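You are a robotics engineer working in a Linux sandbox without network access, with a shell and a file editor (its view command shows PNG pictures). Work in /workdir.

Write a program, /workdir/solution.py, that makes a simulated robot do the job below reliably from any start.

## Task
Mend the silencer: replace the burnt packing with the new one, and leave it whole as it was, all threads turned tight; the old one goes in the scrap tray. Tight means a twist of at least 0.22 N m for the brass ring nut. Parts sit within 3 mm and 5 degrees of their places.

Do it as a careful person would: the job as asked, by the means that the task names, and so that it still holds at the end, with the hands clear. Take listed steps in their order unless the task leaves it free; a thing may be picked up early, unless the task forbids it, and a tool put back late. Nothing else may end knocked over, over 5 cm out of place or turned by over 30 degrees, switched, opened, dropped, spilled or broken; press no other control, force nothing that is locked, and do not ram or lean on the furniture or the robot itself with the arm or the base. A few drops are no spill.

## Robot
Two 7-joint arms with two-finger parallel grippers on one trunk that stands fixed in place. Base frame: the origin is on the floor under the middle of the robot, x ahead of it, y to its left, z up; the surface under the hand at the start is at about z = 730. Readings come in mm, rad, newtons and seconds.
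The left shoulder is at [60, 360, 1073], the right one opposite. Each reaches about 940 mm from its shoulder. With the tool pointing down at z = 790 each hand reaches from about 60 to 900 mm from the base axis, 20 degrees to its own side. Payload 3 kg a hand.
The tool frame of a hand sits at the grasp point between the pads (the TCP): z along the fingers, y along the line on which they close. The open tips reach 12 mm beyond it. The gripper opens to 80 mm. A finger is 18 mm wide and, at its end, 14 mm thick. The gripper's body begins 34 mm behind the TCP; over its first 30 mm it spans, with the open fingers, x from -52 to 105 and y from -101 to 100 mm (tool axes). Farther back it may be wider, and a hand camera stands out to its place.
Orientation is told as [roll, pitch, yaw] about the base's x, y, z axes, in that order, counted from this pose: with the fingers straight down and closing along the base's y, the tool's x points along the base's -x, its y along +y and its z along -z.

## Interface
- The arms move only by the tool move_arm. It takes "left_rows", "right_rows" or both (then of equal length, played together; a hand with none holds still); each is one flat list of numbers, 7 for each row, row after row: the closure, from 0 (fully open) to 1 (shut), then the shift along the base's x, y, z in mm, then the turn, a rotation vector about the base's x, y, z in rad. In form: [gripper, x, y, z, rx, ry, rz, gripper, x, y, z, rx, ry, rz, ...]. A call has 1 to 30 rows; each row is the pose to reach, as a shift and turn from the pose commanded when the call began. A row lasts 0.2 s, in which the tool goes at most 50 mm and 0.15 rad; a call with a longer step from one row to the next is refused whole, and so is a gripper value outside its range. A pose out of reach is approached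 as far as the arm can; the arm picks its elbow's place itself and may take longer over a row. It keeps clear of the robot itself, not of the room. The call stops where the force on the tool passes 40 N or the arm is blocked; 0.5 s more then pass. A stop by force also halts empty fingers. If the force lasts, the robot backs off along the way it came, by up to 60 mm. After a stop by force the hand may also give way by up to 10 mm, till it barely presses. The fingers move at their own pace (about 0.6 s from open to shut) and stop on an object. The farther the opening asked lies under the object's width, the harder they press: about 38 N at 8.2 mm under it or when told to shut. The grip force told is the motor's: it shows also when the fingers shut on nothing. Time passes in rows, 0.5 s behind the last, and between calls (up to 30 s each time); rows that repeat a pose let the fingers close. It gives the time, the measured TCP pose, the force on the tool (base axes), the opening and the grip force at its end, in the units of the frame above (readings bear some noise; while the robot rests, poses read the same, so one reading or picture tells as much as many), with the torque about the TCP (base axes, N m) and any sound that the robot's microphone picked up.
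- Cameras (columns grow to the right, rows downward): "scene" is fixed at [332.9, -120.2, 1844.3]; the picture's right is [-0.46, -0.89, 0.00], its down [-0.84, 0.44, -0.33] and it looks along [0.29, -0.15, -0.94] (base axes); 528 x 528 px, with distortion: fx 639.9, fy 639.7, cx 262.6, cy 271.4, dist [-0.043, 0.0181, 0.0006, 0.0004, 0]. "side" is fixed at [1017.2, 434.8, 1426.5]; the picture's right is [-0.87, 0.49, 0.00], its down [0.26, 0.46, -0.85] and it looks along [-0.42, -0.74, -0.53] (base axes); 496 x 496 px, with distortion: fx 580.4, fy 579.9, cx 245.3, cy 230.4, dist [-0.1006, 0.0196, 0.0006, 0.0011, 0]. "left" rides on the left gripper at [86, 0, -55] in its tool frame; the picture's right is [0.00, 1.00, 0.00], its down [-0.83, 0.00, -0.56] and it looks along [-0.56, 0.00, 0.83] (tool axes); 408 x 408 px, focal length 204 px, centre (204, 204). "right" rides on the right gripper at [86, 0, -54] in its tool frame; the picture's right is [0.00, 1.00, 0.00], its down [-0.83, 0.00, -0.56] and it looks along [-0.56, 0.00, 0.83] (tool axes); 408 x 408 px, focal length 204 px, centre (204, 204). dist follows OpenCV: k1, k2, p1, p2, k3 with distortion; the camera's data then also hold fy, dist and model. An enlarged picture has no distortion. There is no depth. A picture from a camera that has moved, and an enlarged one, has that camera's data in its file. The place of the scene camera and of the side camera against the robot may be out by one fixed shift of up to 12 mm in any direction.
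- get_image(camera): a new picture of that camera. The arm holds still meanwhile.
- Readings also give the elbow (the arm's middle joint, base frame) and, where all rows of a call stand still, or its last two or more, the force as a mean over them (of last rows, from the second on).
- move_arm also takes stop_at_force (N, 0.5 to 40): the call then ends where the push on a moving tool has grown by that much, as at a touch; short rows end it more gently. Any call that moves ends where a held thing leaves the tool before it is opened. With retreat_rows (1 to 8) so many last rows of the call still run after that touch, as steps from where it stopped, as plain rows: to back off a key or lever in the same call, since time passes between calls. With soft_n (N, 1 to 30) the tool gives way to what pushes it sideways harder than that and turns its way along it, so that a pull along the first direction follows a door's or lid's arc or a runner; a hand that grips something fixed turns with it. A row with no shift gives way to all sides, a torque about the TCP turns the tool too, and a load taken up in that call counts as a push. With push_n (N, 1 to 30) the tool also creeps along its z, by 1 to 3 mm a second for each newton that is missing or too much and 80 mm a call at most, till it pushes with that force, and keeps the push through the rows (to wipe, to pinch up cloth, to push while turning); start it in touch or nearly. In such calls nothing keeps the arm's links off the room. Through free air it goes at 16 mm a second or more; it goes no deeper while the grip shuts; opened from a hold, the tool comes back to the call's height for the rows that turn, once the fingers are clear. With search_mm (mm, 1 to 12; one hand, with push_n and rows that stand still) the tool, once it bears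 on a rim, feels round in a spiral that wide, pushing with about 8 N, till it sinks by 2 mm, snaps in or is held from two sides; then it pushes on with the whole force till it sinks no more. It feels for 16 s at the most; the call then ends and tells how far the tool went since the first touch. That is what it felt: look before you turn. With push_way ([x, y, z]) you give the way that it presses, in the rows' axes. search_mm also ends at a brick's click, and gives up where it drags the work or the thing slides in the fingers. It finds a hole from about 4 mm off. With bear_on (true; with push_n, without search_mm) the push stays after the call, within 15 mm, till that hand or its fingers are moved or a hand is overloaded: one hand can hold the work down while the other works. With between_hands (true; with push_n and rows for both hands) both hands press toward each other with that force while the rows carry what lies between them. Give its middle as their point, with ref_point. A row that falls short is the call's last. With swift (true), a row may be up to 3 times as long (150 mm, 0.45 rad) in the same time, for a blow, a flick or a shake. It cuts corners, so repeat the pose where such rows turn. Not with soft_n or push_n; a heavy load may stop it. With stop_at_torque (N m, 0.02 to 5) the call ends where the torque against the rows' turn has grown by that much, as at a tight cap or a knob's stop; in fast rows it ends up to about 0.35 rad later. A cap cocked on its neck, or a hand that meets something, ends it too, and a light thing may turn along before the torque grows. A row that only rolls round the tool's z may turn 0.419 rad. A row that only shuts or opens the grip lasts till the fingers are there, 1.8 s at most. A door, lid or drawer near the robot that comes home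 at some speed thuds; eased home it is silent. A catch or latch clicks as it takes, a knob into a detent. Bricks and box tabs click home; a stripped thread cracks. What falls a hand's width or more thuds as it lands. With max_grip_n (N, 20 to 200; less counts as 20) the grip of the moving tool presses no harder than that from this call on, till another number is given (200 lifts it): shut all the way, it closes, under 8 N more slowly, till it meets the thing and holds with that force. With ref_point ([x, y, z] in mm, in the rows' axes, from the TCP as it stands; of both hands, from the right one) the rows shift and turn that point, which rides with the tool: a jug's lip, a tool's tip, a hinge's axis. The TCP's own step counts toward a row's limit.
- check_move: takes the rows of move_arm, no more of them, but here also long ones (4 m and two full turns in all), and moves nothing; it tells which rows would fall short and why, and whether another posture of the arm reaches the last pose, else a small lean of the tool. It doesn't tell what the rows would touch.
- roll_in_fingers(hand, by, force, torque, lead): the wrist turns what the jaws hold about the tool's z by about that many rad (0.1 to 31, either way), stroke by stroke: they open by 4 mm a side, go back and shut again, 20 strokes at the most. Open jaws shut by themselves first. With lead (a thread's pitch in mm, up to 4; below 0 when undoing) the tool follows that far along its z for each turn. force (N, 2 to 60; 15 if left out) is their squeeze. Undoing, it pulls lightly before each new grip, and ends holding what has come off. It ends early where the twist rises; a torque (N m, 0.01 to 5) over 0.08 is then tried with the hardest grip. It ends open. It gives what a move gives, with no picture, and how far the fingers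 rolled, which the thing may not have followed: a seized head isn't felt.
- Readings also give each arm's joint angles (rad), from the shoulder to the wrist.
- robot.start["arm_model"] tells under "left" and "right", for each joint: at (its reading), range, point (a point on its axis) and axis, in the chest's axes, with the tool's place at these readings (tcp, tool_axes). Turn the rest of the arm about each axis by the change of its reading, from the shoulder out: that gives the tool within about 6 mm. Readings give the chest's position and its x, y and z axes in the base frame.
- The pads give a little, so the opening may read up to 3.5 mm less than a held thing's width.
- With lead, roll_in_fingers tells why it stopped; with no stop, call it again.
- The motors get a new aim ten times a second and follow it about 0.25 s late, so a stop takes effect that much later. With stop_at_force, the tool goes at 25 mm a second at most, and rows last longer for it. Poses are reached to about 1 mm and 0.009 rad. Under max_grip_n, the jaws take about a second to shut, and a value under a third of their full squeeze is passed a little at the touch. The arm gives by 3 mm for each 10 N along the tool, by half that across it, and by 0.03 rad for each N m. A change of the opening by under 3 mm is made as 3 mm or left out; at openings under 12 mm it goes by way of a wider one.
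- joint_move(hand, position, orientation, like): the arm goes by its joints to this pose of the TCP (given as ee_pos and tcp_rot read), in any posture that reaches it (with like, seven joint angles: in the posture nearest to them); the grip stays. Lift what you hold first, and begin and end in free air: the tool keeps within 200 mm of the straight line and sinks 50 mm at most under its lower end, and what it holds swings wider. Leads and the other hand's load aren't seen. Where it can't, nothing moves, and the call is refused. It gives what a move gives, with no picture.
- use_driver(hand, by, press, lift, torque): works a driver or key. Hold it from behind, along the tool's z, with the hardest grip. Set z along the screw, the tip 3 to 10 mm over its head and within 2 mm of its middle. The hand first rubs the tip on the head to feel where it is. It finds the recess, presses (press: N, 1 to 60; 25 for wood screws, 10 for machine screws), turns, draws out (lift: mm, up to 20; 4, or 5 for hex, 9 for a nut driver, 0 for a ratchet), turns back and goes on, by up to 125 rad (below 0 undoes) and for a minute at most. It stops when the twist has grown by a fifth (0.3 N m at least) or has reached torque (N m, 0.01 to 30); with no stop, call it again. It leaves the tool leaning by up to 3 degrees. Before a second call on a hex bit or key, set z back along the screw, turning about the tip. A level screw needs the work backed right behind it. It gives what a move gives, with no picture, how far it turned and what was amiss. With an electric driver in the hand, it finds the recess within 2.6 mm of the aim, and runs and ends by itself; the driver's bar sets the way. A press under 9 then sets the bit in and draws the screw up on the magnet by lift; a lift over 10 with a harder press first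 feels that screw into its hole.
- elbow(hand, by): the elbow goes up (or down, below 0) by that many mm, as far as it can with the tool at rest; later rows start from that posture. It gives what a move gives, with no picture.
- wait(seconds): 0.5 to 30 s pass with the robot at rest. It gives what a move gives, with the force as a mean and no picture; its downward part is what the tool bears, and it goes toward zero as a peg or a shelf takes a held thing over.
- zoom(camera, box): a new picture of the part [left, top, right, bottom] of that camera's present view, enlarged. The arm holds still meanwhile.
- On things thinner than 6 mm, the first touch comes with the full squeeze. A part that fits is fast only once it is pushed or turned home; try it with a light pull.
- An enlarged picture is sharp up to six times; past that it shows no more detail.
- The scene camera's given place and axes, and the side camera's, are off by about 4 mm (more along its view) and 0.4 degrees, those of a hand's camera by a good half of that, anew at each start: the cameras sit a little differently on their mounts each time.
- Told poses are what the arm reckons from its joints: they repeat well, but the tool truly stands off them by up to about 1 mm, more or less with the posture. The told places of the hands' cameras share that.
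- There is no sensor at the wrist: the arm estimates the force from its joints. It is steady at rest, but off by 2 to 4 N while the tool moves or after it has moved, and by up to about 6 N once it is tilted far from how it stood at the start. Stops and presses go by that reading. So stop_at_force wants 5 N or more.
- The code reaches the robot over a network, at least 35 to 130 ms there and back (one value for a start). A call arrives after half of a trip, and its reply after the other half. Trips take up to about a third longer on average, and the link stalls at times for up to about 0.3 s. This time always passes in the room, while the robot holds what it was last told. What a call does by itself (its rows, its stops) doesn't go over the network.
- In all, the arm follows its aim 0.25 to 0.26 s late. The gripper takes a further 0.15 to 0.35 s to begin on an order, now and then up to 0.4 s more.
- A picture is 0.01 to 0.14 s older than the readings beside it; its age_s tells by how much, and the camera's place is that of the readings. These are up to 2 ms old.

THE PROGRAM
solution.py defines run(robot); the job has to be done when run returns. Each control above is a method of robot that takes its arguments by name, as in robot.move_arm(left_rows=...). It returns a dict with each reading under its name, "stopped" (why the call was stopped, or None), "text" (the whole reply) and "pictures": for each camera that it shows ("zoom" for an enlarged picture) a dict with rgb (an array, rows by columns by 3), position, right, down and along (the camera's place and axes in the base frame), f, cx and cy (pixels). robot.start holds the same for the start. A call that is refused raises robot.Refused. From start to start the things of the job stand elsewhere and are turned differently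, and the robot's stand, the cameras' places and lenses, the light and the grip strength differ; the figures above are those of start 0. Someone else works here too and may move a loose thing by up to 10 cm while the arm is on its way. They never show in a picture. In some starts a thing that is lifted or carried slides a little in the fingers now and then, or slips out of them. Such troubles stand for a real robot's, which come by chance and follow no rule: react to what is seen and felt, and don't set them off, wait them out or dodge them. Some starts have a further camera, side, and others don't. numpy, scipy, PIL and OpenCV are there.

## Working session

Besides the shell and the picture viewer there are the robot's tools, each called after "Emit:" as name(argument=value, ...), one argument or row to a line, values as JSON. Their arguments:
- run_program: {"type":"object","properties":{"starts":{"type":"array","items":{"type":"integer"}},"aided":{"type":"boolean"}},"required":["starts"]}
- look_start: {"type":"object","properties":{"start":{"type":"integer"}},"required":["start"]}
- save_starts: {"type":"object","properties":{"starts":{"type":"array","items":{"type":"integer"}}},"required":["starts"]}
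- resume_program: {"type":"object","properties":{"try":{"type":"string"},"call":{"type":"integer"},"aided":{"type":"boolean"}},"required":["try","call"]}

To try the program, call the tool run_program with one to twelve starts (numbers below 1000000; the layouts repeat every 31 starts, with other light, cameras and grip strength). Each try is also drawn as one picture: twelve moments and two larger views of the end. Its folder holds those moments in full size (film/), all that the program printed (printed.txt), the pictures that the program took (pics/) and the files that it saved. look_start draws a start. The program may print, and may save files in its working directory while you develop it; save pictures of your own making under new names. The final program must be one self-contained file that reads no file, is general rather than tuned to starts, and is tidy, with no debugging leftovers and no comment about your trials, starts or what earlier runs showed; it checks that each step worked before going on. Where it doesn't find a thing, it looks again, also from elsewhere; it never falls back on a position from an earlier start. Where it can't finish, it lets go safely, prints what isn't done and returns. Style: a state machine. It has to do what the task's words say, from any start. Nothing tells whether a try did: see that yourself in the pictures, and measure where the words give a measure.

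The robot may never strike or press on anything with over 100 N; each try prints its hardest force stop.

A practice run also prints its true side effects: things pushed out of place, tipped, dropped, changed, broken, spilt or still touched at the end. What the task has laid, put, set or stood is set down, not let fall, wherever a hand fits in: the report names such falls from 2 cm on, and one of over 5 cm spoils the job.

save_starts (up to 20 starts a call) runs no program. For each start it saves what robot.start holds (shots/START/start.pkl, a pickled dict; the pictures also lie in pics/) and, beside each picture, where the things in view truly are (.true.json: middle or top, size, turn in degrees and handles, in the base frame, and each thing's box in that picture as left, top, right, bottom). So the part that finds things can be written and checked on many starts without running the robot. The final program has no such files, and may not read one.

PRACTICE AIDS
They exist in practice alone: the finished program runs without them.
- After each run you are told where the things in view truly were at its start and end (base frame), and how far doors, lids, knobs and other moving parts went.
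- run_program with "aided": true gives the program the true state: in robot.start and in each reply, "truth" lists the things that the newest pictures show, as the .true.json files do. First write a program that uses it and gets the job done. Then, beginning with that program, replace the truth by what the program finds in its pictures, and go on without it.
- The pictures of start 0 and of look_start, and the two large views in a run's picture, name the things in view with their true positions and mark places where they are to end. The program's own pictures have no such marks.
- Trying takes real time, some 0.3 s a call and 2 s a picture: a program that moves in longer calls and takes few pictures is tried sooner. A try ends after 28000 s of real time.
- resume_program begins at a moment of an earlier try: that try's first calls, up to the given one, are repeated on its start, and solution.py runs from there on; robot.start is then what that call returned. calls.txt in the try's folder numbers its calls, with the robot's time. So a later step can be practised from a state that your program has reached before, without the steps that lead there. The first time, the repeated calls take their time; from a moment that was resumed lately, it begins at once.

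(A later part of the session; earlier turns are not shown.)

```bash
cd /workdir; cat dev/src/10_geometry.py dev/src/20_view.py
```

```text
"""Repack the silencer: nut, cap, sleeve and burnt packing off; new packing, sleeve, cap, nut on.

Lengths are in mm and angles in rad, in the base frame unless said otherwise. The file goes from
the shapes of the things over seeing, the map of the bench, the arm and the choice of grips to
the state machine that does the job.
"""
import collections
import itertools
import math
from dataclasses import dataclass, field

import cv2
import numpy as np
from scipy import ndimage
from scipy.spatial.transform import Rotation, Slerp

UP = np.array([0.0, 0.0, 1.0])


def unit(v):
    v = np.asarray(v, float)
    return v / np.maximum(np.linalg.norm(v, axis=-1, keepdims=True), 1e-9)


def turn(rotvec):
    return Rotation.from_rotvec(rotvec).as_matrix()


def rotvec_of(matrix):
    return Rotation.from_matrix(matrix).as_rotvec()


def rotvec_between(a, b):
    """The least turn that takes direction a to direction b."""
    axis = np.cross(a, b)
    size = np.linalg.norm(axis, axis=-1, keepdims=True)
    return np.where(size > 1e-9, unit(axis), (1, 0, 0)) * np.arctan2(size, np.sum(a * b, -1, keepdims=True))


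def turn_between(a, b):
    return turn(rotvec_between(a, b))


def heading(angle):
    """The level direction(s) at these angles from the base's x."""
    return np.stack([np.cos(angle), np.sin(angle), np.zeros_like(angle)], -1)


def at_height(p, z):
    return np.array([p[0], p[1], z], float)


def flat_distance(a, b):
    return np.linalg.norm(np.asarray(a)[..., :2] - np.asarray(b)[..., :2], axis=-1)


# ---------------------------------------------------------------------------------------------
# The things. All parts are round, so a pose is a centre and an axis.
# ---------------------------------------------------------------------------------------------

SIDE, TOP, BOTTOM = (1.0, 0.0), (0.0, 1.0), (0.0, -1.0)
CONE, UNDER_BAND, BEVEL = (0.27, 0.96), (0.96, -0.27), (0.707, -0.707)


@dataclass(frozen=True)
class Shape:
    """A body of revolution; heights count from its centre, along its axis.

    wall: from where to where it has its full radius.
    rings: its edges as (radius, height, faces); a ring shows where one of its faces, each given
    by its normal (outward, upward), looks toward the camera.
    """
    name: str
    tint: str
    radius: float
    length: float
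    bore: float
    wall: tuple
    rings: tuple
    ends_alike: bool = True


def pipe(name, tint, radius, length, bore, chamfer, funnel):
    """A pipe whose ends are alike; chamfer and funnel are its outer and inner bevels."""
    h = length / 2
    rings = []
    for sign, end in ((1, TOP), (-1, BOTTOM)):
        bevel = (0.707, 0.707 * sign)
        rings += [(radius, sign * (h - chamfer), (SIDE, bevel if chamfer else end)),
                  (bore + funnel, sign * h, (end,))]
        if chamfer:
            rings.append((radius - chamfer, sign * h, (end, bevel)))
        if funnel:
            rings.append((bore, sign * (h - funnel), ((-0.707, 0.707 * sign),)))
    return Shape(name, tint, radius, length, bore, (chamfer - h, h - chamfer), tuple(rings))


NUT = pipe("ring nut", "yellow", 17.9, 14.0, 10.2, 1.0, 0.0)
SLEEVE = pipe("sleeve", "steel", 28.5, 130.0, 26.5, 0.0, 0.8)
NEW = pipe("new packing", "white", 25.1, 112.0, 11.5, 1.1, 1.5)
OLD = pipe("burnt packing", "black", 25.1, 112.0, 11.5, 1.1, 1.5)
CAP = Shape("end cap", "blue", 28.5, 22.0, 11.0, (-3.0, 6.0),
            ((28.5, 6.0, (SIDE, CONE)), (28.5, -3.0, (SIDE, UNDER_BAND)), (11.0, 11.0, (TOP,)),
             (26.0, -9.0, (UNDER_BAND, BEVEL)), (24.5, -11.0, (BEVEL, BOTTOM)), (12.2, -11.0, (BOTTOM,))),
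            ends_alike=False)
ONE_WAY = (CAP, NUT)  # these fit only the right way up

BENCH_LEVEL = 730.0  # roughly; the silencer's measured height gives it exactly

# The silencer's core tube stands on a plate. Heights count from the bench.
SEAT = {OLD: 101.0, NEW: 101.0, SLEEVE: 102.0, CAP: 170.0, NUT: 188.0}
MENDED = [NEW, SLEEVE, CAP, NUT]
TUBE_RADIUS, TUBE_TOP = 11.0, 196.0
PLATE_RADIUS, PLATE_FACE, PLATE_TOP = 66.0, 10.0, 16.0
COLLAR_RADIUS, COLLAR_TOP = 29.0, 45.0
PITCH, THREAD_LENGTH = 1.5, 6.0
TRAY_LENGTH, TRAY_WIDTH, TRAY_RIM, TRAY_FLOOR = 160.0, 110.0, 35.0, 4.0


@dataclass
class Pose:
    centre: np.ndarray
    axis: np.ndarray = field(default_factory=UP.copy)

    @property
    def lean(self):
        """The angle between the axis and the vertical, whichever end is up."""
        return math.acos(min(1.0, abs(self.axis[2])))

    def moved(self, rotation, shift):
        return Pose(rotation @ self.centre + shift, rotation @ self.axis)

    def differs(self, other, shift, angle):
        return bool(np.linalg.norm(self.centre - other.centre) > shift or self.axis @ other.axis < math.cos(angle))


def half_height(shape, axes):
    """How far a shape with its axis along axes (..., 3) reaches above or below its centre."""
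    rise = np.minimum(np.abs(axes[..., 2]), 1.0)
    return shape.length / 2 * rise + shape.radius * np.sqrt(1 - rise ** 2)


def spine(shape, pose):
    """Points on a shape's axis that come within its radius of all of it, seen from above."""
    span = pose.axis * max(shape.length / 2 - shape.radius / 2, 0)
    return np.linspace(pose.centre - span, pose.centre + span, 5)


def facing(centres, axes, eye):
    """The eye's distance from and height along each axis, and two directions across the axis,
    the first toward the eye."""
    offset = eye - centres
    up = np.sum(offset * axes, -1)
    across = offset - up[:, None] * axes + 1e-6
    toward = unit(across)
    return np.linalg.norm(across, axis=-1), up, toward, np.cross(axes, toward)


def outline(shape, centres, axes, eye, spacing):
    """The edges of a shape in N poses as seen from eye: points, tangents and which face the eye."""
    far, up, e1, e2 = facing(centres, axes, eye)
    points, tangents, shown = [], [], []
    for radius, height, faces in shape.rings:
        count = max(8, int(2 * math.pi * radius / spacing))
        angle = (np.arange(count) + 0.5) * 2 * math.pi / count
        cos, sin = np.cos(angle)[None, :, None], np.sin(angle)[None, :, None]
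        out = cos * e1[:, None] + sin * e2[:, None]
        points.append(centres[:, None] + radius * out + height * axes[:, None])
        tangents.append(cos * e2[:, None] - sin * e1[:, None])
        toward = far[:, None] * cos[..., 0] - radius, (up - height)[:, None]
        shown.append(np.any([a * toward[0] + b * toward[1] > 0.04 * np.hypot(*toward)
                             for a, b in faces], axis=0))
    low, high = shape.wall
    count = max(1, int((high - low) / spacing))
    heights = low + (np.arange(count) + 0.5) * (high - low) / count
    cos = np.minimum(shape.radius / far, 1.0)[:, None]
    for sign in (1, -1):
        foot = centres + shape.radius * (cos * e1 + sign * np.sqrt(1 - cos ** 2) * e2)
        points.append(foot[:, None] + heights[None, :, None] * axes[:, None])
        tangents.append(np.repeat(axes[:, None], count, 1))
        shown.append(np.repeat(cos < 0.98, count, 1))
    return np.concatenate(points, 1), np.concatenate(tangents, 1), np.concatenate(shown, 1)


def skin(shape, centres, axes, eye):
    """Points (N, M, 3) that the eye sees in the shape's own colour: on its wall and near end."""
    _, up, e1, e2 = facing(centres, axes, eye)
    spots = [(0.85 * shape.radius, angle, np.full(len(up), height))
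             for angle in (-0.8, 0.0, 0.8) for height in np.linspace(*shape.wall, 6)[1:-1]]
    if shape.radius - shape.bore > 5:
        spots += [((shape.radius + shape.bore) / 2, angle, np.sign(up) * 0.45 * shape.length)
                  for angle in np.arange(8) * math.pi / 4]
    return np.stack([centres + radius * (math.cos(angle) * e1 + math.sin(angle) * e2)
                     + height[:, None] * axes for radius, angle, height in spots], 1)


def behind_box(points, eye, low, high):
    """Whether a box hides the points from the eye."""
    ray = points - eye
    ray = np.where(np.abs(ray) < 1e-9, 1e-9, ray)
    a, b = (np.asarray(low) - eye) / ray, (np.asarray(high) - eye) / ray
    enter, leave = np.minimum(a, b).max(-1), np.maximum(a, b).min(-1)
    return (enter < leave) & (enter < 1) & (leave > 0)


def behind_post(points, eye, post):
    """Whether an upright cylinder (x, y, radius, foot, top) hides the points from the eye."""
    x, y, radius, foot, top = post
    ray, start = points - eye, eye[:2] - (x, y)
    a = np.maximum(np.sum(ray[..., :2] ** 2, -1), 1e-9)
    b = ray[..., :2] @ start
    root = np.sqrt(np.maximum(b * b - a * (start @ start - radius ** 2), 0))
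    rise = np.where(np.abs(ray[..., 2]) < 1e-9, 1e-9, ray[..., 2])
    c, d = (foot - eye[2]) / rise, (top - eye[2]) / rise
    enter = np.maximum((-b - root) / a, np.minimum(c, d))
    leave = np.minimum((-b + root) / a, np.maximum(c, d))
    return (enter < leave) & (enter < 0.999) & (leave > 0)


# ---------------------------------------------------------------------------------------------
# Seeing
# ---------------------------------------------------------------------------------------------

# Tones are (brightness, red over green, blue over green) on a log scale. A tint is the range of
# tones that a thing has, counted from the tone of the bench in the same camera.
TINTS = {
    "bench": ((-1.2, -0.08, -0.08), (1.0, 0.058, 0.058)),
    "blue": ((-1.5, -1.0, 0.28), (1.5, 0.03, 1.5)),
    "yellow": ((-1.2, 0.10, -2.0), (1.5, 0.46, -0.22)),
    "red": ((-1.5, 0.42, -0.10), (1.5, 2.0, 0.30)),
    "white": ((-0.1, 0.085, -0.08), (2.0, 0.24, 0.12)),
    "black": ((-2.5, 0.13, -0.10), (-0.3, 0.36, 0.20)),
    "steel": ((-0.7, -0.02, 0.03), (0.7, 0.30, 0.17)),
}
TINT_SOFTNESS = np.array([0.3, 0.04, 0.04])
USUAL_BENCH_TONE = np.array([4.45, -0.14, -0.16])


class View:
    """A picture with its camera. hand: (TCP, tool axes, opening) if the camera rides on one."""

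    def __init__(self, picture, hand=None, mount=np.zeros(6), bench_tone=USUAL_BENCH_TONE):
        rgb = np.asarray(picture["rgb"], np.float32)
        self.size = np.array(rgb.shape[1::-1])
        self.focal = np.array([picture["f"], picture.get("fy", picture["f"])], float)
        self.middle = np.array([picture["cx"], picture["cy"]], float) - 0.5
        self.dist = picture.get("dist")
        self.hand = hand
        axes = np.array([picture[k] for k in ("right", "down", "along")], float).T
        self.told = np.array(picture["position"], float), Rotation.from_matrix(axes).as_matrix()
        self.set_mount(mount)
        red, green, blue = np.moveaxis(np.log(rgb + 14), -1, 0)
        self.tones = np.dstack([(red + green + blue) / 3, 0.9 * (red - green), 0.9 * (blue - green)])
        self.smooth = cv2.GaussianBlur(self.tones, (0, 0), 1.2)
        self.bench_tone = bench_tone

    def find_bench_tone(self):
        """The tone of the green that lies before the robot; None if too little of it shows."""
        x, y = np.mgrid[450:950:8, -650:650:8].reshape(2, -1)
        points = np.column_stack([x, y, np.full(len(x), BENCH_LEVEL)])
        pixels = self.project(points)
        tones = sample(self.smooth, pixels)[self.shows(points, pixels)]
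        tones = tones[(np.abs(tones[:, 1] - tones[:, 2]) < 0.3) & (tones[:, 1] + tones[:, 2] < -0.15)]
        if len(tones) < 200:
            return None
        green = tones[:, 1] + tones[:, 2]
        return np.median(tones[green < np.percentile(green, 20) + 0.07], 0)

    def set_mount(self, mount):
        """Correct the told camera by a shift and a turn, in tool axes for a hand camera."""
        tool = np.eye(3) if self.hand is None else self.hand[1]
        self.eye = self.told[0] + tool @ mount[:3]
        self.axes = turn(tool @ mount[3:]) @ self.told[1]

    def project(self, points):
        local = (points - self.eye) @ self.axes
        xy = local[..., :2] / np.maximum(local[..., 2:], 1.0)
        if self.dist is not None:
            k1, k2, p1, p2 = self.dist[:4]
            x, y = np.clip(xy[..., 0], -1, 1), np.clip(xy[..., 1], -1, 1)
            r2 = x * x + y * y
            gain = 1 + k1 * r2 + k2 * r2 * r2
            xy = np.stack([x * gain + 2 * p1 * x * y + p2 * (r2 + 2 * x * x),
                           y * gain + 2 * p2 * x * y + p1 * (r2 + 2 * y * y)], -1)
        return xy * self.focal + self.middle

    def scale_at(self, point):
        """Pixels per mm."""
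        return self.focal[0] / max((point - self.eye) @ self.axes[:, 2], 20.0)

    def shows(self, points, pixels, posts=()):
        """Whether points are in the picture and hidden neither by the hand nor by the posts."""
        shown = np.all((pixels > 2) & (pixels < self.size - 3), -1)
        shown &= (points - self.eye) @ self.axes[:, 2] > 15
        if self.hand is not None:
            tcp, tool, opening = self.hand
            local, eye = (points - tcp) @ tool, (self.eye - tcp) @ tool
            local[..., 1] = np.abs(local[..., 1])
            half = opening / 2
            for low, high in (((-10, half - 1.5, -12), (10, half + 16, 13)),
                              ((-12, half + 2, -40), (12, half + 30, -6)),
                              ((-60, -110, -120), (22, 110, -33))):
                shown &= ~behind_box(local, eye, low, high)
        for post in posts:
            shown &= ~behind_post(points, self.eye, post)
        return shown

    def edges(self, shape, centres, axes, spacing, posts=()):
        """Outline points, their pixels, the edges' normals in the picture, and which show."""
        points, tangents, shown = outline(shape, centres, axes, self.eye, spacing)
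        pixels = self.project(points)
        along = unit(self.project(points + 0.2 * tangents) - pixels)
        normals = np.stack([-along[..., 1], along[..., 0]], -1)
        return points, pixels, normals, shown & self.shows(points, pixels, posts)

    def tint(self, name, points, posts=(), hidden=0.0):
        """How well the picture has this tint (0 to 1) where it shows the points."""
        pixels = self.project(points)
        low, high = TINTS[name]
        tones = sample(self.smooth, pixels) - self.bench_tone
        inside = np.clip(np.minimum(tones - low, high - tones) / TINT_SOFTNESS + 0.5, 0, 1).min(-1)
        return np.where(self.shows(points, pixels, posts), inside, hidden)

    def tint_share(self, shape, centres, axes, posts=()):
        """For N poses, the share of what shows of the shape that has its tint."""
        tint = self.tint(shape.tint, skin(shape, centres, axes, self.eye), posts, np.nan)
        return np.nansum(tint, 1) / np.maximum(np.sum(~np.isnan(tint), 1), 0.4 * tint.shape[1])

    def edge_share(self, shape, centres, axes, posts=()):
        """For N poses, roughly the share of the outline that lies on edges."""
        _, pixels, normals, shown = self.edges(shape, centres, axes, shape.radius / 2.5, posts)
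        across = sample(self.smooth, pixels + normals) - sample(self.smooth, pixels - normals)
        along = normals[..., ::-1] * (1, -1)
        along = sample(self.smooth, pixels + along) - sample(self.smooth, pixels - along)
        across, along = (np.linalg.norm(d * (1, 2, 2), axis=-1) for d in (across, along))
        strength = np.maximum(across - along, 0) / (across + 0.06)
        return np.sum(strength * shown, 1) / np.maximum(shown.sum(1), 0.3 * shown.shape[1])


def sample(image, pixels):
    """The image's values at pixel positions (..., 2)."""
    flat = pixels.reshape(-1, 2).astype(np.float32)
    flat = np.vstack([flat, np.zeros((-len(flat) % 1024, 2), np.float32)]).reshape(-1, 1024, 2)
    values = cv2.remap(image, flat, None, cv2.INTER_LINEAR, borderMode=cv2.BORDER_REPLICATE)
    count = pixels.size // 2
    return values.reshape(-1, *image.shape[2:])[:count].reshape(pixels.shape[:-1] + image.shape[2:])


STRIP = 48


def edge_strips(view, shape, pose, reach, posts):
    """Edge strength on a strip across each outline point, and how a change of the pose
    (shift, turn) or of the camera's mount (shift, turn) moves the point along its strip."""
    scale = view.scale_at(pose.centre)
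    points, pixels, normals, shown = (
        a[0] for a in view.edges(shape, pose.centre[None], pose.axis[None], 2.0, posts))
    points, pixels, normals = points[shown], pixels[shown], normals[shown]
    if not len(points):
        return np.zeros((0, 2 * STRIP + 1)), np.zeros((0, 12)), 1.0
    step = max(0.5, reach * scale / STRIP)
    across = np.arange(-STRIP, STRIP + 1)[None, :, None, None] * step
    along = np.linspace(-1, 1, 7)[None, None, :, None] * max(2.0, 0.9 * scale)
    tangents = normals[:, ::-1] * (1, -1)
    grid = pixels[:, None, None] + across * normals[:, None, None] + along * tangents[:, None, None]
    blur = max(1.0, 1.1 / step)
    slope = ndimage.gaussian_filter1d(sample(view.tones, grid).mean(2), blur, axis=1, order=1)
    strength = np.linalg.norm(slope, axis=-1) * blur
    strength /= strength + 2.5 * np.median(strength) + 0.004
    gradient = np.stack([np.sum((view.project(points + 0.1 * e) - pixels) * normals, -1)
                         for e in np.eye(3)], -1) * 10 / step
    tool = np.eye(3) if view.hand is None else view.hand[1]
    motion = np.hstack([gradient, np.cross(points - pose.centre, gradient),
                        -gradient @ tool, -np.cross(points - view.eye, gradient) @ tool])
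    return strength, motion, step


def read_strips(strength, offsets):
    """Strip values at offsets (K, M) from the strips' middles."""
    where = np.clip(offsets + STRIP, 0, 2 * STRIP - 1e-3)
    index = where.astype(int)
    rows = np.arange(len(strength))
    return strength[rows, index] + (where - index) * (strength[rows, index + 1] - strength[rows, index])


def spread(shift, tilt=0.0, axes=np.eye(3), mount=(0,) * 6):
    """The doubt about a pose, as rows of (shift, turn, mount shift, mount turn)."""
    rows = np.zeros((12, 12))
    rows[:3, :3] = (axes * shift).T
    rows[3:6, 3:6] = (axes * tilt).T
    rows[6:, 6:] = np.diag(mount)
    return rows[np.abs(rows).sum(1) > 0]


@dataclass
class Fit:
    pose: Pose
    support: float
    count: int
    mount: np.ndarray


def fit(sights, pose, doubt, mount=None):
    """Lay outlines on the edges of the pictures.

    sights: (view, shape, the shape's height over pose.centre, posts that may hide it).
    Fit.support is the share of the outline that lies on an edge.
    """
    random = np.random.default_rng(0)
    mount = np.zeros(6) if mount is None else mount.copy()
    total = np.zeros(len(doubt))
    lever = max(shape.length / 2 + abs(height) for _, shape, height, _ in sights)
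    wide = 2.5 * max(np.linalg.norm(doubt * np.repeat([1, lever, 1, 150], 3), axis=1))
    support, count = 0.0, 0
    for reach, width in ((wide + 2, 1.0), (wide / 3 + 1.5, 0.25), (1.5, 0.0), (1.5, 0.0)):
        strips = []
        for view, shape, height, posts in sights:
            part = Pose(pose.centre + height * pose.axis, pose.axis)
            strength, motion, _ = edge_strips(view, shape, part, reach, posts)
            motion[:, 3:6] += np.cross(height * pose.axis, motion[:, :3])
            strips.append((strength, motion))
        strength = np.vstack([s for s, _ in strips])
        motion = np.vstack([m for _, m in strips]) @ doubt.T
        count = len(strength)
        if count < 12:
            return Fit(pose, 0.0, count, mount)
        if width:
            best = search_strips(strength, motion, total, width, random)
        else:
            best, support = settle_strips(strength, motion, total)
        total += best
        change = best @ doubt
        pose = Pose(pose.centre + change[:3], turn(change[3:6]) @ pose.axis)
        if doubt[:, 6:].any():
            mount += change[6:]
            for view, *_ in sights:
                view.set_mount(mount)
    return Fit(pose, support, count, mount)


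def search_strips(strength, motion, total, width, random):
    """The change, in units of the doubt, that puts most of the outline on edges."""
    strength = strength - ndimage.gaussian_filter1d(strength, 8, axis=1)
    trials = random.normal(size=(1500, len(total))) * width
    trials[0] = 0
    for blur in (3.0, 2.2, 1.5, 1.0, 0.7, 0.5):
        smooth = ndimage.gaussian_filter1d(strength, blur, axis=1)
        scores = read_strips(smooth, trials @ motion.T).mean(1) - 0.001 * np.sum((trials + total) ** 2, 1)
        elite = trials[np.argsort(-scores)[:30]]
        stiffness = motion.T @ motion / len(motion) / blur ** 2 + np.eye(len(total)) / (0.4 * width) ** 2
        noise = random.normal(size=(690, len(total))) @ np.linalg.cholesky(np.linalg.inv(stiffness)).T
        trials = np.vstack([elite, np.tile(elite, (23, 1)) + noise])
    return elite[0]


def settle_strips(strength, motion, total):
    """Least squares on each strip's nearest edge; also gives the share of points that have one."""
    left, middle, right = strength[:, :-2], strength[:, 1:-1], strength[:, 2:]
    peak = (middle > left) & (middle >= right) & (middle > 0.42)
    places = np.arange(1 - STRIP, STRIP) + (right - left) / np.maximum(2 * (2 * middle - left - right), 1e-6)
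    rows = np.arange(len(strength))
    change = np.zeros(len(total))
    for width in (3.5, 2.5, 2.0, 2.0):
        misses = places - (motion @ change)[:, None]
        weights = peak * middle ** 2 * np.exp(-0.5 * np.minimum(misses / width, 8) ** 2)
        nearest = weights.argmax(1)
        weighted = motion * weights[rows, nearest, None] / 8
        change = np.linalg.solve(weighted.T @ motion + np.eye(len(total)),
                                 weighted.T @ places[rows, nearest] - total)
    return change, float(np.mean(peak[rows, nearest] & (np.abs(misses[rows, nearest]) < 3)))


def likely_poses(view, shape, centres, axes, posts=(), turned=2.0):
    """The best few of many poses, by tint and edges. Two of them are at the same place only if
    their axes are turned against each other by more than this angle."""
    tint = np.concatenate([view.tint_share(shape, centres[i:i + 20000], axes[i:i + 20000], posts)
                           for i in range(0, len(centres), 20000)] or [[]])
    keep = np.argsort(-tint)[:min(12000, np.sum(tint > 0.3))]
    if not len(keep):
        return []
    centres, axes = centres[keep], axes[keep]
    scores = tint[keep] * view.edge_share(shape, centres, axes, posts)
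    found = []
    while len(found) < 6 and scores.max() > 0.1:
        best = scores.argmax()
        found.append(Pose(centres[best], axes[best]))
        scores[(flat_distance(centres, centres[best]) < 0.6 * shape.radius)
               & (np.abs(axes @ axes[best]) > math.cos(turned))] = 0
    return found
```

```bash
cd /workdir; cat dev/src/30_bench.py
```

```text
# ---------------------------------------------------------------------------------------------
# The bench: where it is bare, what stands on it, and how high the hand has to stay above it
# ---------------------------------------------------------------------------------------------

TUBE, TRAY, BENCH, LYING = "tube", "tray", "bench", "lying on the bench"  # where a part may go
CELL = 3.0
CORNER = np.array([150.0, -900.0])
CELLS = np.stack(np.meshgrid(np.arange(CORNER[0], 1200, CELL), np.arange(CORNER[1], 900, CELL),
                             indexing="ij"), -1)
LOW_CLUTTER, TALL_CLUTTER, CLUTTER_SLOPE = 60.0, 300.0, 4.0


def lookup(grid, points):
    """A grid's values under points (..., 2 or 3)."""
    index = ((points[..., :2] - CORNER) / CELL + 0.5).astype(np.int32)
    return grid[np.clip(index[..., 0], 0, grid.shape[0] - 1), np.clip(index[..., 1], 0, grid.shape[1] - 1)]


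def distance_to(mask):
    return ndimage.distance_transform_edt(~mask) * CELL


def near_segment(a, b, radius):
    """The cells within radius of the line from a to b."""
    a, span = np.asarray(a)[:2], np.asarray(b)[:2] - np.asarray(a)[:2]
    share = np.clip((CELLS - a) @ span / max(span @ span, 1e-9), 0, 1)
    return flat_distance(CELLS, a + share[..., None] * span) < radius


@dataclass
class Tray:
    centre: np.ndarray
    along: np.ndarray

    def depth_of(self, points):
        """How far inside the rim points lie."""
        offset = points[..., :2] - self.centre[:2]
        return np.minimum(TRAY_LENGTH / 2 - np.abs(offset @ self.along[:2]),
                          TRAY_WIDTH / 2 - np.abs(offset @ np.cross(UP, self.along)[:2]))


class Bench:
    def __init__(self):
        self.level = BENCH_LEVEL
        self.foot = None  # where the tube's axis meets the bench
        self.tray = None
        self.stack = [OLD, SLEEVE, CAP, NUT]  # what is on the tube, from the bottom up
        self.poses = {}
        self.green = np.zeros(CELLS.shape[:2], bool)  # seen as bare bench
        self.known = self.green.copy()  # bare, or under the silencer, the tray or a part
        self.inland = np.zeros(CELLS.shape[:2])  # the distance from the bench's edge or a big thing
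        self.from_plate = self.from_beyond = None  # the distances from these
        self.clutter = np.full(CELLS.shape[:2], TALL_CLUTTER, np.float32)

    def set_foot(self, foot):
        self.foot, self.level = foot, foot[2]
        self.poses.update({part: self.seat(part) for part in self.stack})

    def seat(self, part):
        return Pose(self.foot + SEAT[part] * UP)

    def on_tube(self, pose):
        """Whether a part at this pose is on the tube, or has caught on its end."""
        return bool(flat_distance(pose.centre, self.foot) < (60 if pose.centre[2] > self.level + 120 else 15))

    def seated(self, part):
        """Whether a part of the stack is where it belongs; the nut may be anywhere on its thread."""
        pose = self.poses[part]
        above = pose.centre[2] - self.level - SEAT[part]
        return (above < 2.2 + THREAD_LENGTH * (part is NUT) and flat_distance(pose.centre, self.foot) < 6
                and pose.lean < 0.07 and (part not in ONE_WAY or pose.axis[2] > 0))

    def note(self, part, pose):
        """Enter where a part is; None if that isn't known."""
        self.poses.pop(part, None)
        if part in self.stack:
            self.stack.remove(part)
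        if pose is not None:
            self.poses[part] = pose
            if self.on_tube(pose):
                self.stack.append(part)
                self.stack.sort(key=lambda p: self.poses[p].centre[2] + p.length / 2)

    def over_tray(self, part):
        return part in self.poses and bool(self.tray.depth_of(self.poses[part].centre) > 0)

    def in_tray(self, part):
        """Whether a part stands or lies on the tray's floor."""
        if not self.over_tray(part):
            return False
        pose = self.poses[part]
        return bool(self.tray.depth_of(spine(part, pose)).min() > part.radius / 2
                    and not 0.12 < pose.lean < math.pi / 2 - 0.12
                    and pose.centre[2] - half_height(part, pose.axis) < self.level + TRAY_FLOOR + 8)

    def posts(self, but):
        """The upright things that may hide a part from a camera."""
        posts = [(*self.foot[:2], TUBE_RADIUS - 0.5, self.level, self.level + TUBE_TOP),
                 (*self.foot[:2], 24.0, self.level, self.level + COLLAR_TOP)]
        for part, pose in self.poses.items():
            nested = but is not None and SLEEVE in (part, but) and {part, but} & {OLD, NEW} and part in self.stack
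            if part is not but and pose.lean < 0.3 and not nested:
                low, high = pose.centre[2] + np.array(part.wall)
                posts.append((*pose.centre[:2], part.radius - 0.5, low, high))
        return posts

    def places(self, step, around=None, within=math.inf):
        """A grid of points on the bench's plane."""
        x, y = np.mgrid[300:1150:step, -850:850:step].reshape(2, -1)
        points = np.column_stack([x, y, np.full(len(x), self.level)])
        return points if around is None else points[flat_distance(points, around) < within]

    def likely_feet(self, view):
        """Where a view seems to show the silencer: nut over cap over sleeve over a red plate."""
        feet = self.places(3)
        feet = feet[view.tint("yellow", feet + (14, 0, TUBE_TOP)) > 0.3]
        axes = np.tile(UP, (len(feet), 1))
        ring = heading(np.arange(16) * math.pi / 8)

        def share(tint, radius, height):
            return view.tint(tint, feet[:, None] + radius * ring + height * UP).mean(1)

        wall = skin(SLEEVE, feet + SEAT[SLEEVE] * UP, axes, view.eye)
        scores = (share("yellow", 14, TUBE_TOP) * share("blue", 24, SEAT[CAP] + 6)
                  * share("red", 40, 8) * (share("bench", 80, 0) + 0.05)
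                  * (1 - view.tint("red", wall).mean(1)) * (1 - view.tint("blue", wall).mean(1)))
        found = []
        while len(found) < 3 and len(feet) and scores.max() > 0.01:
            found.append(feet[scores.argmax()])
            scores[flat_distance(feet, found[-1]) < 40] = 0
        return found

    def likely_poses(self, view, part, around=None, leaning=False):
        """Where a view seems to show a part that is on the tube or stands or lies on the bench,
        or else one that leans on something or has caught on the tube's end; anywhere, or only
        around a place."""
        places = self.places(4 if part is NUT else 5, around, math.inf if around is None else 45)
        free = (lookup(self.inland, places) > 0) & (flat_distance(places, self.foot) > part.radius + 15)
        for other, pose in self.poses.items():
            if other is not part and other not in self.stack and other.radius > part.bore:
                free &= flat_distance(places, pose.centre) > other.radius
        places = places[free]
        places[:, 2] += (PLATE_FACE * (lookup(self.from_plate, places) == 0)
                         + TRAY_FLOOR * (self.tray.depth_of(places) > 0))
        ring = heading(np.arange(24) * math.pi / 12)
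        if leaning:
            axes = np.vstack([math.cos(lean) * UP + math.sin(lean) * ring for lean in np.arange(1, 6) * 0.26])
        else:
            axes = np.vstack([UP, ring[:12]])
        if not part.ends_alike:
            axes = np.vstack([axes, -axes])
        posts = self.posts(part)
        rim = 0.7 * part.radius * heading(np.arange(3) * 2.1)

        def tinted(points):
            return points[view.tint(part.tint, points[:, None] + rim, posts).max(1) > 0.3]

        heights = np.arange(SEAT[part], TUBE_TOP + part.length / 2 + 3, 2)
        threaded = self.foot + np.outer(heights, UP)
        caught = np.zeros((0, 3))
        if leaning and flat_distance(around, self.foot) < 60:
            near = self.places(5, self.foot, 10 + max(part.radius / 2, part.length / 4))
            caught = tinted(np.vstack([near + height * UP for height in heights[:-21:-2]]))
        centres = [np.vstack([tinted(places + half_height(part, axis) * UP), caught,
                              threaded[:len(threaded) * int(abs(axis[2]) > 0.8)]]) for axis in axes]
        axes = np.repeat(axes, [len(c) for c in centres], 0)
        return likely_poses(view, part, np.vstack(centres), axes, posts, 2.0 if around is None else 0.4)

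    def find_tray(self, view, posts=()):
        """Look for a yellow rectangle of the tray's size; whether there was one."""
        points = np.dstack([CELLS, np.full(CELLS.shape[:2], self.level + 0.8 * TRAY_RIM)])
        evidence = (2 * view.tint("yellow", points, posts, hidden=0.5) - 1).astype(np.float32)
        offsets = np.moveaxis(np.mgrid[-38:39, -38:39], 0, -1) * CELL
        best, tray = 0.0, None
        for along in heading(np.radians(np.arange(0, 180, 3))):
            depth = Tray(np.zeros(3), along).depth_of(offsets)
            inside, around = depth > 0, (depth < 0) & (depth > -12)
            kernel = (inside / inside.sum() - around / around.sum()).astype(np.float32)
            match = cv2.filter2D(evidence, -1, kernel)
            if match.max() > best:
                best = match.max()
                tray = Tray(at_height(CELLS.reshape(-1, 2)[match.argmax()], self.level), along)
        if best > 1.0:
            self.tray = tray
        return best > 1.0

    def chart(self, views):
        """Note where the views show bare bench, and bound the height of everything else."""
        points = np.dstack([CELLS, np.full(CELLS.shape[:2], self.level)])
        for view in views:
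            steep = view.eye[2] - self.level > 0.6 * flat_distance(points, view.eye)
            self.green |= ndimage.binary_opening(steep & (view.tint("bench", points) > 0.5), iterations=2)
        from_tube = flat_distance(CELLS, self.foot)
        self.from_plate = distance_to((from_tube < PLATE_RADIUS) & ~self.green | (from_tube < 40))
        known = self.known | self.green | (from_tube < PLATE_RADIUS + 8)
        if self.tray is not None:
            known |= self.tray.depth_of(CELLS) > -10
        for part, pose in self.poses.items():
            known |= near_segment(*spine(part, pose)[[0, -1]], part.radius + 8)
        labels, _ = ndimage.label(distance_to(distance_to(known) > 7) > 7)
        known = labels == lookup(labels, self.foot)
        self.known |= known

        # Between the robot and the bench's front edge there is only air.
        bearing = np.round(np.degrees(np.arctan2(CELLS[..., 1], CELLS[..., 0]))).astype(int) + 90
        reach = np.linalg.norm(CELLS, axis=-1)
        edge = np.full(181, np.inf)
        np.minimum.at(edge, bearing[known], reach[known])
        depth = distance_to(known | (reach < np.where(np.isinf(edge), 0, edge)[bearing] + CELL))
        wide = distance_to(depth > 45) < 60
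        self.from_beyond = distance_to(wide & (depth > 0))
        self.inland = distance_to(wide | ~ndimage.binary_fill_holes(distance_to(distance_to(known) > 45) > 45))
        self.clutter = np.minimum(CLUTTER_SLOPE * depth, np.where(wide, TALL_CLUTTER, LOW_CLUTTER))
        self.clutter = self.clutter.astype(np.float32)

    def heights(self, margin, but=None, tube_margin=None):
        """The top of what stands within margin of each cell, leaving one part out. tube_margin
        holds for what is narrower than that part and on the tube, where the fingers pass close."""
        size = 2 * round(margin / CELL) + 1
        grid = cv2.dilate(self.clutter, cv2.getStructuringElement(cv2.MORPH_ELLIPSE, (size, size)))
        if self.tray is not None:
            depth = self.tray.depth_of(CELLS)
            grid[(depth > -margin) & (grid < TRAY_FLOOR)] = TRAY_FLOOR
            grid[(np.abs(depth - 2) < margin + 4) & (grid < TRAY_RIM)] = TRAY_RIM
        grid[(self.from_plate <= margin) & (grid < PLATE_TOP)] = PLATE_TOP
        tube_margin = margin if tube_margin is None else tube_margin
        blocks = [(self.foot, self.foot, COLLAR_RADIUS + tube_margin, COLLAR_TOP),
                  (self.foot, self.foot, TUBE_RADIUS + tube_margin, TUBE_TOP)]
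        for part, pose in self.poses.items():
            if part is but:
                continue
            room = margin
            if part in self.stack and but is not None:
                room = tube_margin if part.radius < but.radius else max(margin, 5)
            blocks.append((*spine(part, pose)[[0, -1]], part.radius + room,
                           pose.centre[2] + half_height(part, pose.axis) - self.level))
        for a, b, radius, top in blocks:
            grid[near_segment(a, b, radius) & (grid < top)] = top
        return grid + self.level

    def parking_places(self, part, radius, shoulder):
        """(place, cost) of the best few bare places of this radius for a part: near the silencer,
        in easy reach and with nothing below the way there, but away from the bench's edges and
        from whatever the hand could knock."""
        heights = self.heights(0, part) - self.level
        places = self.places(12, self.foot, 400)
        rooms = distance_to(heights > 1)
        room, from_tall = lookup(rooms, places), lookup(distance_to(heights > 70), places)
        inland, reach = lookup(self.inland, places), flat_distance(places, shoulder)
        ways = np.linspace(self.foot, places, 20)
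        crossed = (lookup(rooms, ways) < part.radius + 10) & (lookup(self.from_plate, ways) > part.radius + 10)
        costs = (0.1 * flat_distance(places, self.foot) + 0.3 * np.maximum(130 - inland, 0)
                 + 0.5 * np.maximum(125 - from_tall, 0) + 0.6 * np.maximum(radius + 55 - room, 0)
                 + 0.3 * np.maximum(reach - 740, 0) + 0.3 * np.maximum(480 - reach, 0)
                 + 4 * np.sum(crossed, 0))
        costs[(inland < 55) | (room < radius + 12)] = np.inf
        found = []
        while len(found) < 4 and np.isfinite(costs.min()):
            found.append((places[costs.argmin()], costs.min()))
            costs[flat_distance(places, found[-1][0]) < 45] = np.inf
        return found

    def tray_places(self, part):
        """(place, cost) of the free places on the tray's floor."""
        room = distance_to(self.heights(0, part) > self.level + TRAY_FLOOR + 1)
        places = [(self.tray.centre + shift * self.tray.along + TRAY_FLOOR * UP, abs(shift))
                  for shift in (0, -28, 28)]
        return [(place, cost) for place, cost in places if lookup(room, place) > part.radius + 5]

    def ways_out(self, part):
        """Level shifts, the best first, that meet nothing and leave a part with more room."""
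        pose = self.poses[part]
        bottom = pose.centre[2] - half_height(part, pose.axis)
        rooms = np.minimum(distance_to(self.heights(0, part) > bottom + 9), self.inland)
        shifts = heading(np.arange(24) * math.pi / 12)[:, None] * np.arange(0, 95, 5.0)[:, None]
        room = lookup(rooms, shifts[:, :, None] + spine(part, pose)).min(-1)
        free = np.minimum.accumulate(room, 1) > min(room[0, 0], part.radius) - CELL
        gains = np.where(free, np.minimum(room, 80) - room[0, 0] - 0.1 * np.linalg.norm(shifts, axis=-1), 0)
        return [shifts[way, gains[way].argmax()] for way in np.argsort(-gains.max(1)) if gains[way].max() > 4]

    def goal_poses(self, part, goal, shoulder):
        """(pose, cost) pairs for a part at a goal, with either end up. For the cap and the nut,
        upside down is a last resort; from the tube, the hand can turn them over."""
        if goal == TUBE:
            places = [(Pose(self.seat(part).centre + THREAD_LENGTH * (part is NUT) * UP), 0.0)]
        elif goal == LYING:
            places = [(Pose(place + part.radius * UP, unit((place - shoulder) * (1, 1, 0))), cost)
                      for place, cost in self.parking_places(part, part.length / 2, shoulder)
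                      if part.length > 2 * part.radius]
        else:
            places = self.tray_places(part) if goal == TRAY else self.parking_places(part, part.radius, shoulder)
            places = [(Pose(place + part.length / 2 * UP), cost) for place, cost in places]
        higher = {CAP: 3.5, NUT: -THREAD_LENGTH}.get(part, 0) * (goal == TUBE) * UP
        return places + [(Pose(pose.centre + higher, -pose.axis), cost + (500 if part in ONE_WAY else 5))
                         for pose, cost in places]
```

```bash
cd /workdir; cat dev/src/40_arm.py
```

```text
# ---------------------------------------------------------------------------------------------
# The arm and its cameras
# ---------------------------------------------------------------------------------------------

FINGERS_DOWN = np.diag([-1.0, 1.0, -1.0])
FULL_OPENING, FINGER_TIP = 80.0, 12.0
ELBOW_ROOM = 80.0  # how far outside of its shoulder the elbow may go; no camera shows what is there
TOO_MUCH = 1000.0  # the strain of a move that can't be made
SWEEP, DESCENT = 41, 4  # poses on the way to a point over a goal, and on the way down from there
BRISK, STEADY, SLOW = 40.0, 20.0, 2.5  # mm a row


class Setback(Exception):
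    """A step didn't work; the job goes on from what is known."""


def tool_at(bearing, tilt=0.0):
    """Fingers down, the camera on the robot's side, then tilted to point along the bearing."""
    return turn(bearing * UP) @ turn([0, -tilt, 0]) @ FINGERS_DOWN


def sweeps(tcp, tool, tcps, tools):
    """Straight ways from one tool pose to N others, as SWEEP times 2 N poses: they turn the short
    way round, and the long way. Where both ends have the same side up, so has all between them."""
    pivots = np.where((tools[:, 2] @ tool[2] > 0.9)[:, None], tool[2], UP)
    tips = rotvec_between(pivots @ tool.T, np.einsum("nij,nj->ni", tools, pivots))
    twists = np.sum(rotvec_of((turn(tips) @ tool).transpose(0, 2, 1) @ tools) * pivots, 1, keepdims=True)
    twists = np.vstack([twists * pivots, (twists - np.copysign(2 * math.pi, twists)) * pivots])
    tcps, tips = np.tile(tcps, (2, 1)), np.tile(tips, (2, 1))
    return [(tcp + share * (tcps - tcp), turn(share * tips) @ tool @ turn(share * twists))
            for share in np.linspace(0, 1, SWEEP)]


class Chain:
    """A model of an arm's links, for N postures at a time."""

    def __init__(self, model, chest, tcp, tool):
        self.zero, self.range = np.array(model["at"]), np.array(model["range"])
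        self.points, self.axes = np.add(chest, model["point"]), unit(model["axis"])
        self.tcp, self.tool = tcp, tool

    def place(self, joints):
        """A point on each joint's axis, these axes, the TCP and the tool's axes."""
        rotation, shift = np.tile(np.eye(3), (len(joints), 1, 1)), 0.0
        points, axes = [], []
        for point, axis, angles in zip(self.points, self.axes, (joints - self.zero).T):
            points.append(rotation @ point + shift)
            axes.append(rotation @ axis)
            rotation = rotation @ turn(np.outer(angles, axis))
            shift = points[-1] - rotation @ point
        return np.stack(points, 1), np.stack(axes, 1), rotation @ self.tcp + shift, rotation @ self.tool

    def follow(self, joints, poses):
        """Joint angles, points, axes and the TCP at each pose. Like the robot, the model gets from
        one pose to the next by the least motion of its joints."""
        points, axes, tcp, tool = self.place(joints)
        for tcps, tools in poses:
            error = np.hstack([(tcps - tcp) / 1000, np.cross(tool, tools, axis=1).sum(2) / 2])
            motion = np.dstack([np.cross(axes, tcp[:, None] - points) / 1000, axes])
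            gram = motion.transpose(0, 2, 1) @ motion + 1e-4 * np.eye(6)
            joints = joints + (motion @ np.linalg.solve(gram, error[..., None]))[..., 0]
            points, axes, tcp, tool = self.place(joints)
            yield joints, points, axes, tcp


@dataclass
class Rehearsal:
    """N moves as the arm would make them: how awkward each is, and pose by pose, the joints, the
    tool and the forearm. A forearm's frame lies at the wrist, with x toward the elbow."""
    strain: np.ndarray
    joints: np.ndarray
    tcps: np.ndarray
    tools: np.ndarray
    wrists: np.ndarray
    forearms: np.ndarray


class Arm:
    def __init__(self, robot, side):
        self.robot, self.side = robot, side
        self.read(robot.start)
        self.chain = Chain(robot.start["arm_model"][side], robot.start["chest position"], self.tcp, self.tool)
        self.shoulder = self.chain.points[1]
        self.outward = math.copysign(1, self.shoulder[1])
        self.resting_place = np.array([330.0, 200 * self.outward, 1180.0])
        self.closure = 1 - min(self.opening / FULL_OPENING, 1.0)
        self.camera = Camera(robot, side, self)

    def read(self, reply, aim=None):
        """Take the readings. aim: the commanded pose, where that isn't the measured one."""
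        self.tcp = np.array(reply[f"{self.side}_ee_pos"], float)
        self.tool = Rotation.from_euler("xyz", reply[f"{self.side}_tcp_rot"]).as_matrix() @ FINGERS_DOWN
        self.opening = reply[f"{self.side}_width"]
        self.joints = np.array(reply[f"{self.side}_joint angles"], float)
        self.stopped = reply["stopped"] or ""
        self.aim = (self.tcp, self.tool) if aim is None or self.stopped else aim

    def bearing(self, point):
        return math.atan2(point[1] - self.shoulder[1], point[0] - self.shoulder[0])

    def elbow_aside(self):
        """How far the elbow is from the upright plane through shoulder and wrist."""
        elbow, wrist = self.chain.place(self.joints[None])[0][0, [3, 5]] - self.shoulder
        return abs(elbow @ unit(np.cross(UP, wrist)))

    def rehearse(self, tcps, tools, rises=0.0, start=None):
        """Try in the model to go straight to rises mm over N poses and down to them, each turning
        the better way round. start: (joints, TCP, tool axes), if not those of now."""
        joints, *here = start or (self.joints, self.tcp, self.tool)
        rises = np.outer(rises, UP)
        poses = sweeps(*here, tcps + rises, tools)
        poses += [(np.tile(tcps + share * rises, (2, 1)), poses[-1][1])
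                  for share in np.linspace(1, 0, DESCENT)]
        joints = np.tile(joints, (2 * len(tcps), 1))
        joints, points, axes, reached = map(np.array, zip(*self.chain.follow(joints, poses)))
        tcps, tools = map(np.array, zip(*poses))
        elbows, wrists = points[:, :, 3] - self.shoulder, points[:, :, 5] - self.shoulder
        spare = np.minimum(joints - self.chain.range[:, 0], self.chain.range[:, 1] - joints).min(-1)
        strain = np.abs(np.diff(joints, axis=0)).sum((0, 2)) + 3 * np.abs(joints[-1, :, 6])
        for value, easy, most, weight in ((np.linalg.norm(wrists, axis=-1), 650, 708, 0.5),
                                          (self.outward * elbows[..., 1], 40, ELBOW_ROOM, 0.5),
                                          (-spare, -0.7, -0.1, 20),
                                          (np.linalg.norm(reached - tcps, axis=-1), 5, 20, 0.5)):
            at_end, on_way = value[-DESCENT:].max(0), value.max(0) - np.maximum(value[0] - most, 0)
            strain += weight * (np.maximum(at_end - easy, 0) + np.maximum(on_way - most, 0))
            strain += TOO_MUCH * ((at_end > most) | (on_way > most + 2 / weight))
        x = axes[:, :, 4] * np.sign(np.sum(axes[:, :, 4] * (elbows - wrists), -1, keepdims=True))
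        forearms = np.stack([x, axes[:, :, 5], np.cross(x, axes[:, :, 5])], -1)
        short, long = np.arange(len(strain)).reshape(2, -1)
        better = np.where(strain[short] <= strain[long], short, long)
        return Rehearsal(strain[better], *(a[:, better] for a in (joints, tcps, tools, points[:, :, 5], forearms)))

    def sweep(self, tcp, tool):
        """TCPs, tool axes, wrists and forearms on the straight way to a pose."""
        move = self.rehearse(tcp[None], tool[None])
        return [a[:SWEEP, 0] for a in (move.tcps, move.tools, move.wrists, move.forearms)]

    def rows(self, poses):
        """The rows for poses (TCP, tool axes); their turns may run on past half a turn."""
        rows, last = [], np.zeros(3)
        for tcp, tool in poses:
            rotvec = rotvec_of(tool @ self.aim[1].T)
            last = min(rotvec, rotvec - 2 * math.pi * unit(rotvec), key=lambda v: np.linalg.norm(v - last))
            rows += [float(value) for value in (self.closure, *(tcp - self.aim[0]), *last)]
        return rows

    def reaches(self, tcp, tool, rise):
        """Whether the robot agrees that the arm can go to rise mm over a pose, and down to it."""
        poses = list(zip(*self.sweep(tcp + rise * UP, tool)[:2]))[4::4] + [(tcp, tool)]
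        try:
            return "fall short" not in self.robot.check_move(**{f"{self.side}_rows": self.rows(poses)})["text"]
        except self.robot.Refused:
            return False

    def play(self, poses, **options):
        """One row for each pose (TCP, tool axes); whether they ran without a stop."""
        self.read(self.robot.move_arm(**{f"{self.side}_rows": self.rows(poses)}, **options), poses[-1])
        return not self.stopped

    def follow(self, stops, step, **options):
        """Go through poses at step mm a row, and come to rest; whether nothing stopped the arm."""
        corners = [self.aim] + list(stops)
        tcps = np.array([tcp for tcp, _ in corners])
        tools = Rotation.from_matrix([tool for _, tool in corners])
        turns = (tools[1:] * tools[:-1].inv()).magnitude()
        lengths = np.maximum(np.linalg.norm(np.diff(tcps, axis=0), axis=1) / step,
                             turns / min(0.13, 0.005 * step))
        times = np.append(0, np.cumsum(lengths + 1e-6))
        ticks = np.linspace(0, times[-1], math.ceil(times[-1]) + 1)[1:]
        poses = list(zip(np.column_stack([np.interp(ticks, times, column) for column in tcps.T]),
                         Slerp(times, tools)(ticks).as_matrix())) + 2 * corners[-1:]
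        return all(self.play(poses[first:first + 30], **options) for first in range(0, len(poses), 30))

    def move(self, stops, step=BRISK):
        """Go through poses in free air. If the arm meets something, it goes back part of the way."""
        way = [self.aim] + list(stops)
        if self.follow(stops, step):
            return
        trouble = self.stopped
        if "blocked" in trouble or "limit" in trouble:
            gaps = [np.linalg.norm(tcp - self.tcp) for tcp, _ in way]
            behind = way[:max(np.argmin(gaps), 1)]
            self.follow([pose for pose, gap in zip(behind, gaps) if gap < 100][::-1] or behind[-1:], STEADY)
        raise Setback(f"the arm was stopped: {trouble}")

    def rise(self, height):
        self.move([(self.aim[0] + height * UP, self.aim[1])], STEADY / 2)

    def glide(self, tcp, tool):
        """Go straight to a pose, high over the bench."""
        self.move(list(zip(*self.sweep(tcp, tool)[:2])))

    def glances(self):
        """Views of what lies before the robot, taken from close to it."""
        for bearing in (-0.6, 0.0, 0.6):
            self.glide(self.resting_place + (120, 0, 0), tool_at(bearing))
            yield self.camera.look()

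    def settle(self, tcp, tool):
        """Go to a pose close by, as exactly as the arm can."""
        for _ in range(3):
            self.move([(tcp, tool)], STEADY / 2)
            if flat_distance(tcp, self.tcp) < 0.9 and np.linalg.norm(rotvec_of(tool @ self.tool.T)) < 0.01:
                return
            self.aim = self.tcp, self.tool
        if np.linalg.norm(tcp - self.tcp) > 2.5:
            raise Setback("the arm doesn't get where it should")

    def slide(self, z, force, step=SLOW):
        """Go straight up or down to this height; whether something stopped the tool on the way."""
        tcp, tool = self.aim
        if self.follow([(at_height(tcp, z), tool)], step, stop_at_force=force):
            return False
        if "something outside" in self.stopped:
            trouble = self.stopped
            self.follow([(tcp, tool)], STEADY / 2)
            raise Setback(f"the arm was stopped: {trouble}")
        if "row's line" in self.stopped:
            self.aim = at_height(tcp, self.tcp[2]), tool
        return True

    def lower(self, z, step=SLOW):
        """Go down to this height unless something is in the way; whether the tool got there."""
        return any(not self.slide(z, force, step) or self.tcp[2] < z + 1.5 for force in (7.0, 10.0))

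    def feel_down(self):
        """Feel round for the opening that the held part has missed."""
        self.play([self.aim], push_n=8.0, search_mm=4.0, push_way=[0, 0, -1])
        self.aim = self.tcp, self.tool

    def rub(self, shift):
        """Move level while pressing down lightly."""
        tcp, tool = self.aim
        shares = np.clip(np.arange(-3, 27) / max(np.linalg.norm(shift) / 4, 1), 0, 1)
        self.play([(tcp + share * shift, tool) for share in shares], push_n=7.0, push_way=[0, 0, -1])
        self.aim = self.tcp, self.tool

    def set_jaws(self, opening):
        self.closure = 1 - min(opening / FULL_OPENING, 1.0)
        self.play([self.aim], max_grip_n=GRIP_FORCE)

    def holds(self, part):
        return self.closure > 0.99 and abs(self.opening - 2 * part.radius) < 5

    def wound_up(self, point, way):
        """The tool's axes over a point from which half a turn and more about its z, one way (1) or the
        other (-1), keeps joint 7 near the middle of its range, so that the elbow stays put."""
        middle = self.chain.range[6].mean() * np.sign(self.chain.axes[6] @ self.chain.tool[:, 2])
        return tool_at(self.bearing(point) - middle + way * 1.8)

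    def twist(self, by, force, **options):
        """Roll the ring nut in the fingers, following its thread."""
        self.read(self.robot.roll_in_fingers(hand=self.side, by=by, force=force,
                                             lead=math.copysign(PITCH, by), **options))
        self.closure = 1.0 if self.opening < 2 * NUT.radius + 2 else 1 - self.opening / FULL_OPENING
        return self.stopped

    def wait(self, seconds):
        self.read(self.robot.wait(seconds=seconds), self.aim)

    def raise_elbow(self):
        self.read(self.robot.elbow(hand=self.side, by=150))


class Camera:
    def __init__(self, robot, name, arm=None):
        self.robot, self.name, self.arm = robot, name, arm
        self.mount = np.zeros(6)
        self.bench_tone = None
        self.first = self.view_of(robot.start["pictures"][name])

    def view_of(self, picture):
        hand = self.arm and (self.arm.tcp, self.arm.tool, self.arm.opening)
        return View(picture, hand, self.mount, USUAL_BENCH_TONE if self.bench_tone is None else self.bench_tone)

    def look(self):
        view = self.view_of(self.robot.get_image(camera=self.name)["pictures"][self.name])
        if self.bench_tone is None:
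            self.bench_tone = view.find_bench_tone()
            if self.bench_tone is not None:
                view.bench_tone = self.bench_tone
        return view

    def look_at(self, shape, pose, slack):
        """An enlarged view of a shape, with slack mm of room around it."""
        ring = (shape.radius + slack) * heading(np.arange(12) * math.pi / 6)
        reach = (shape.length / 2 + slack) * UP
        points = np.vstack([ring + reach, ring - reach]) @ turn_between(UP, pose.axis).T + pose.centre
        if self.arm:
            tcp, tool, _ = self.first.hand
            points = (points - self.arm.tcp) @ self.arm.tool @ tool.T + tcp
        size = self.first.size
        pixels = np.clip(self.first.project(points), 0, size)
        half = np.clip(np.ptp(pixels, axis=0).max(), size.min() / 4, size.min()) / 2
        middle = np.clip((pixels.min(0) + pixels.max(0)) / 2, half, size - half)
        box = [int(round(v)) for v in (*(middle - half), *(middle + half))]
        return self.view_of(self.robot.zoom(camera=self.name, box=box)["pictures"]["zoom"])
```

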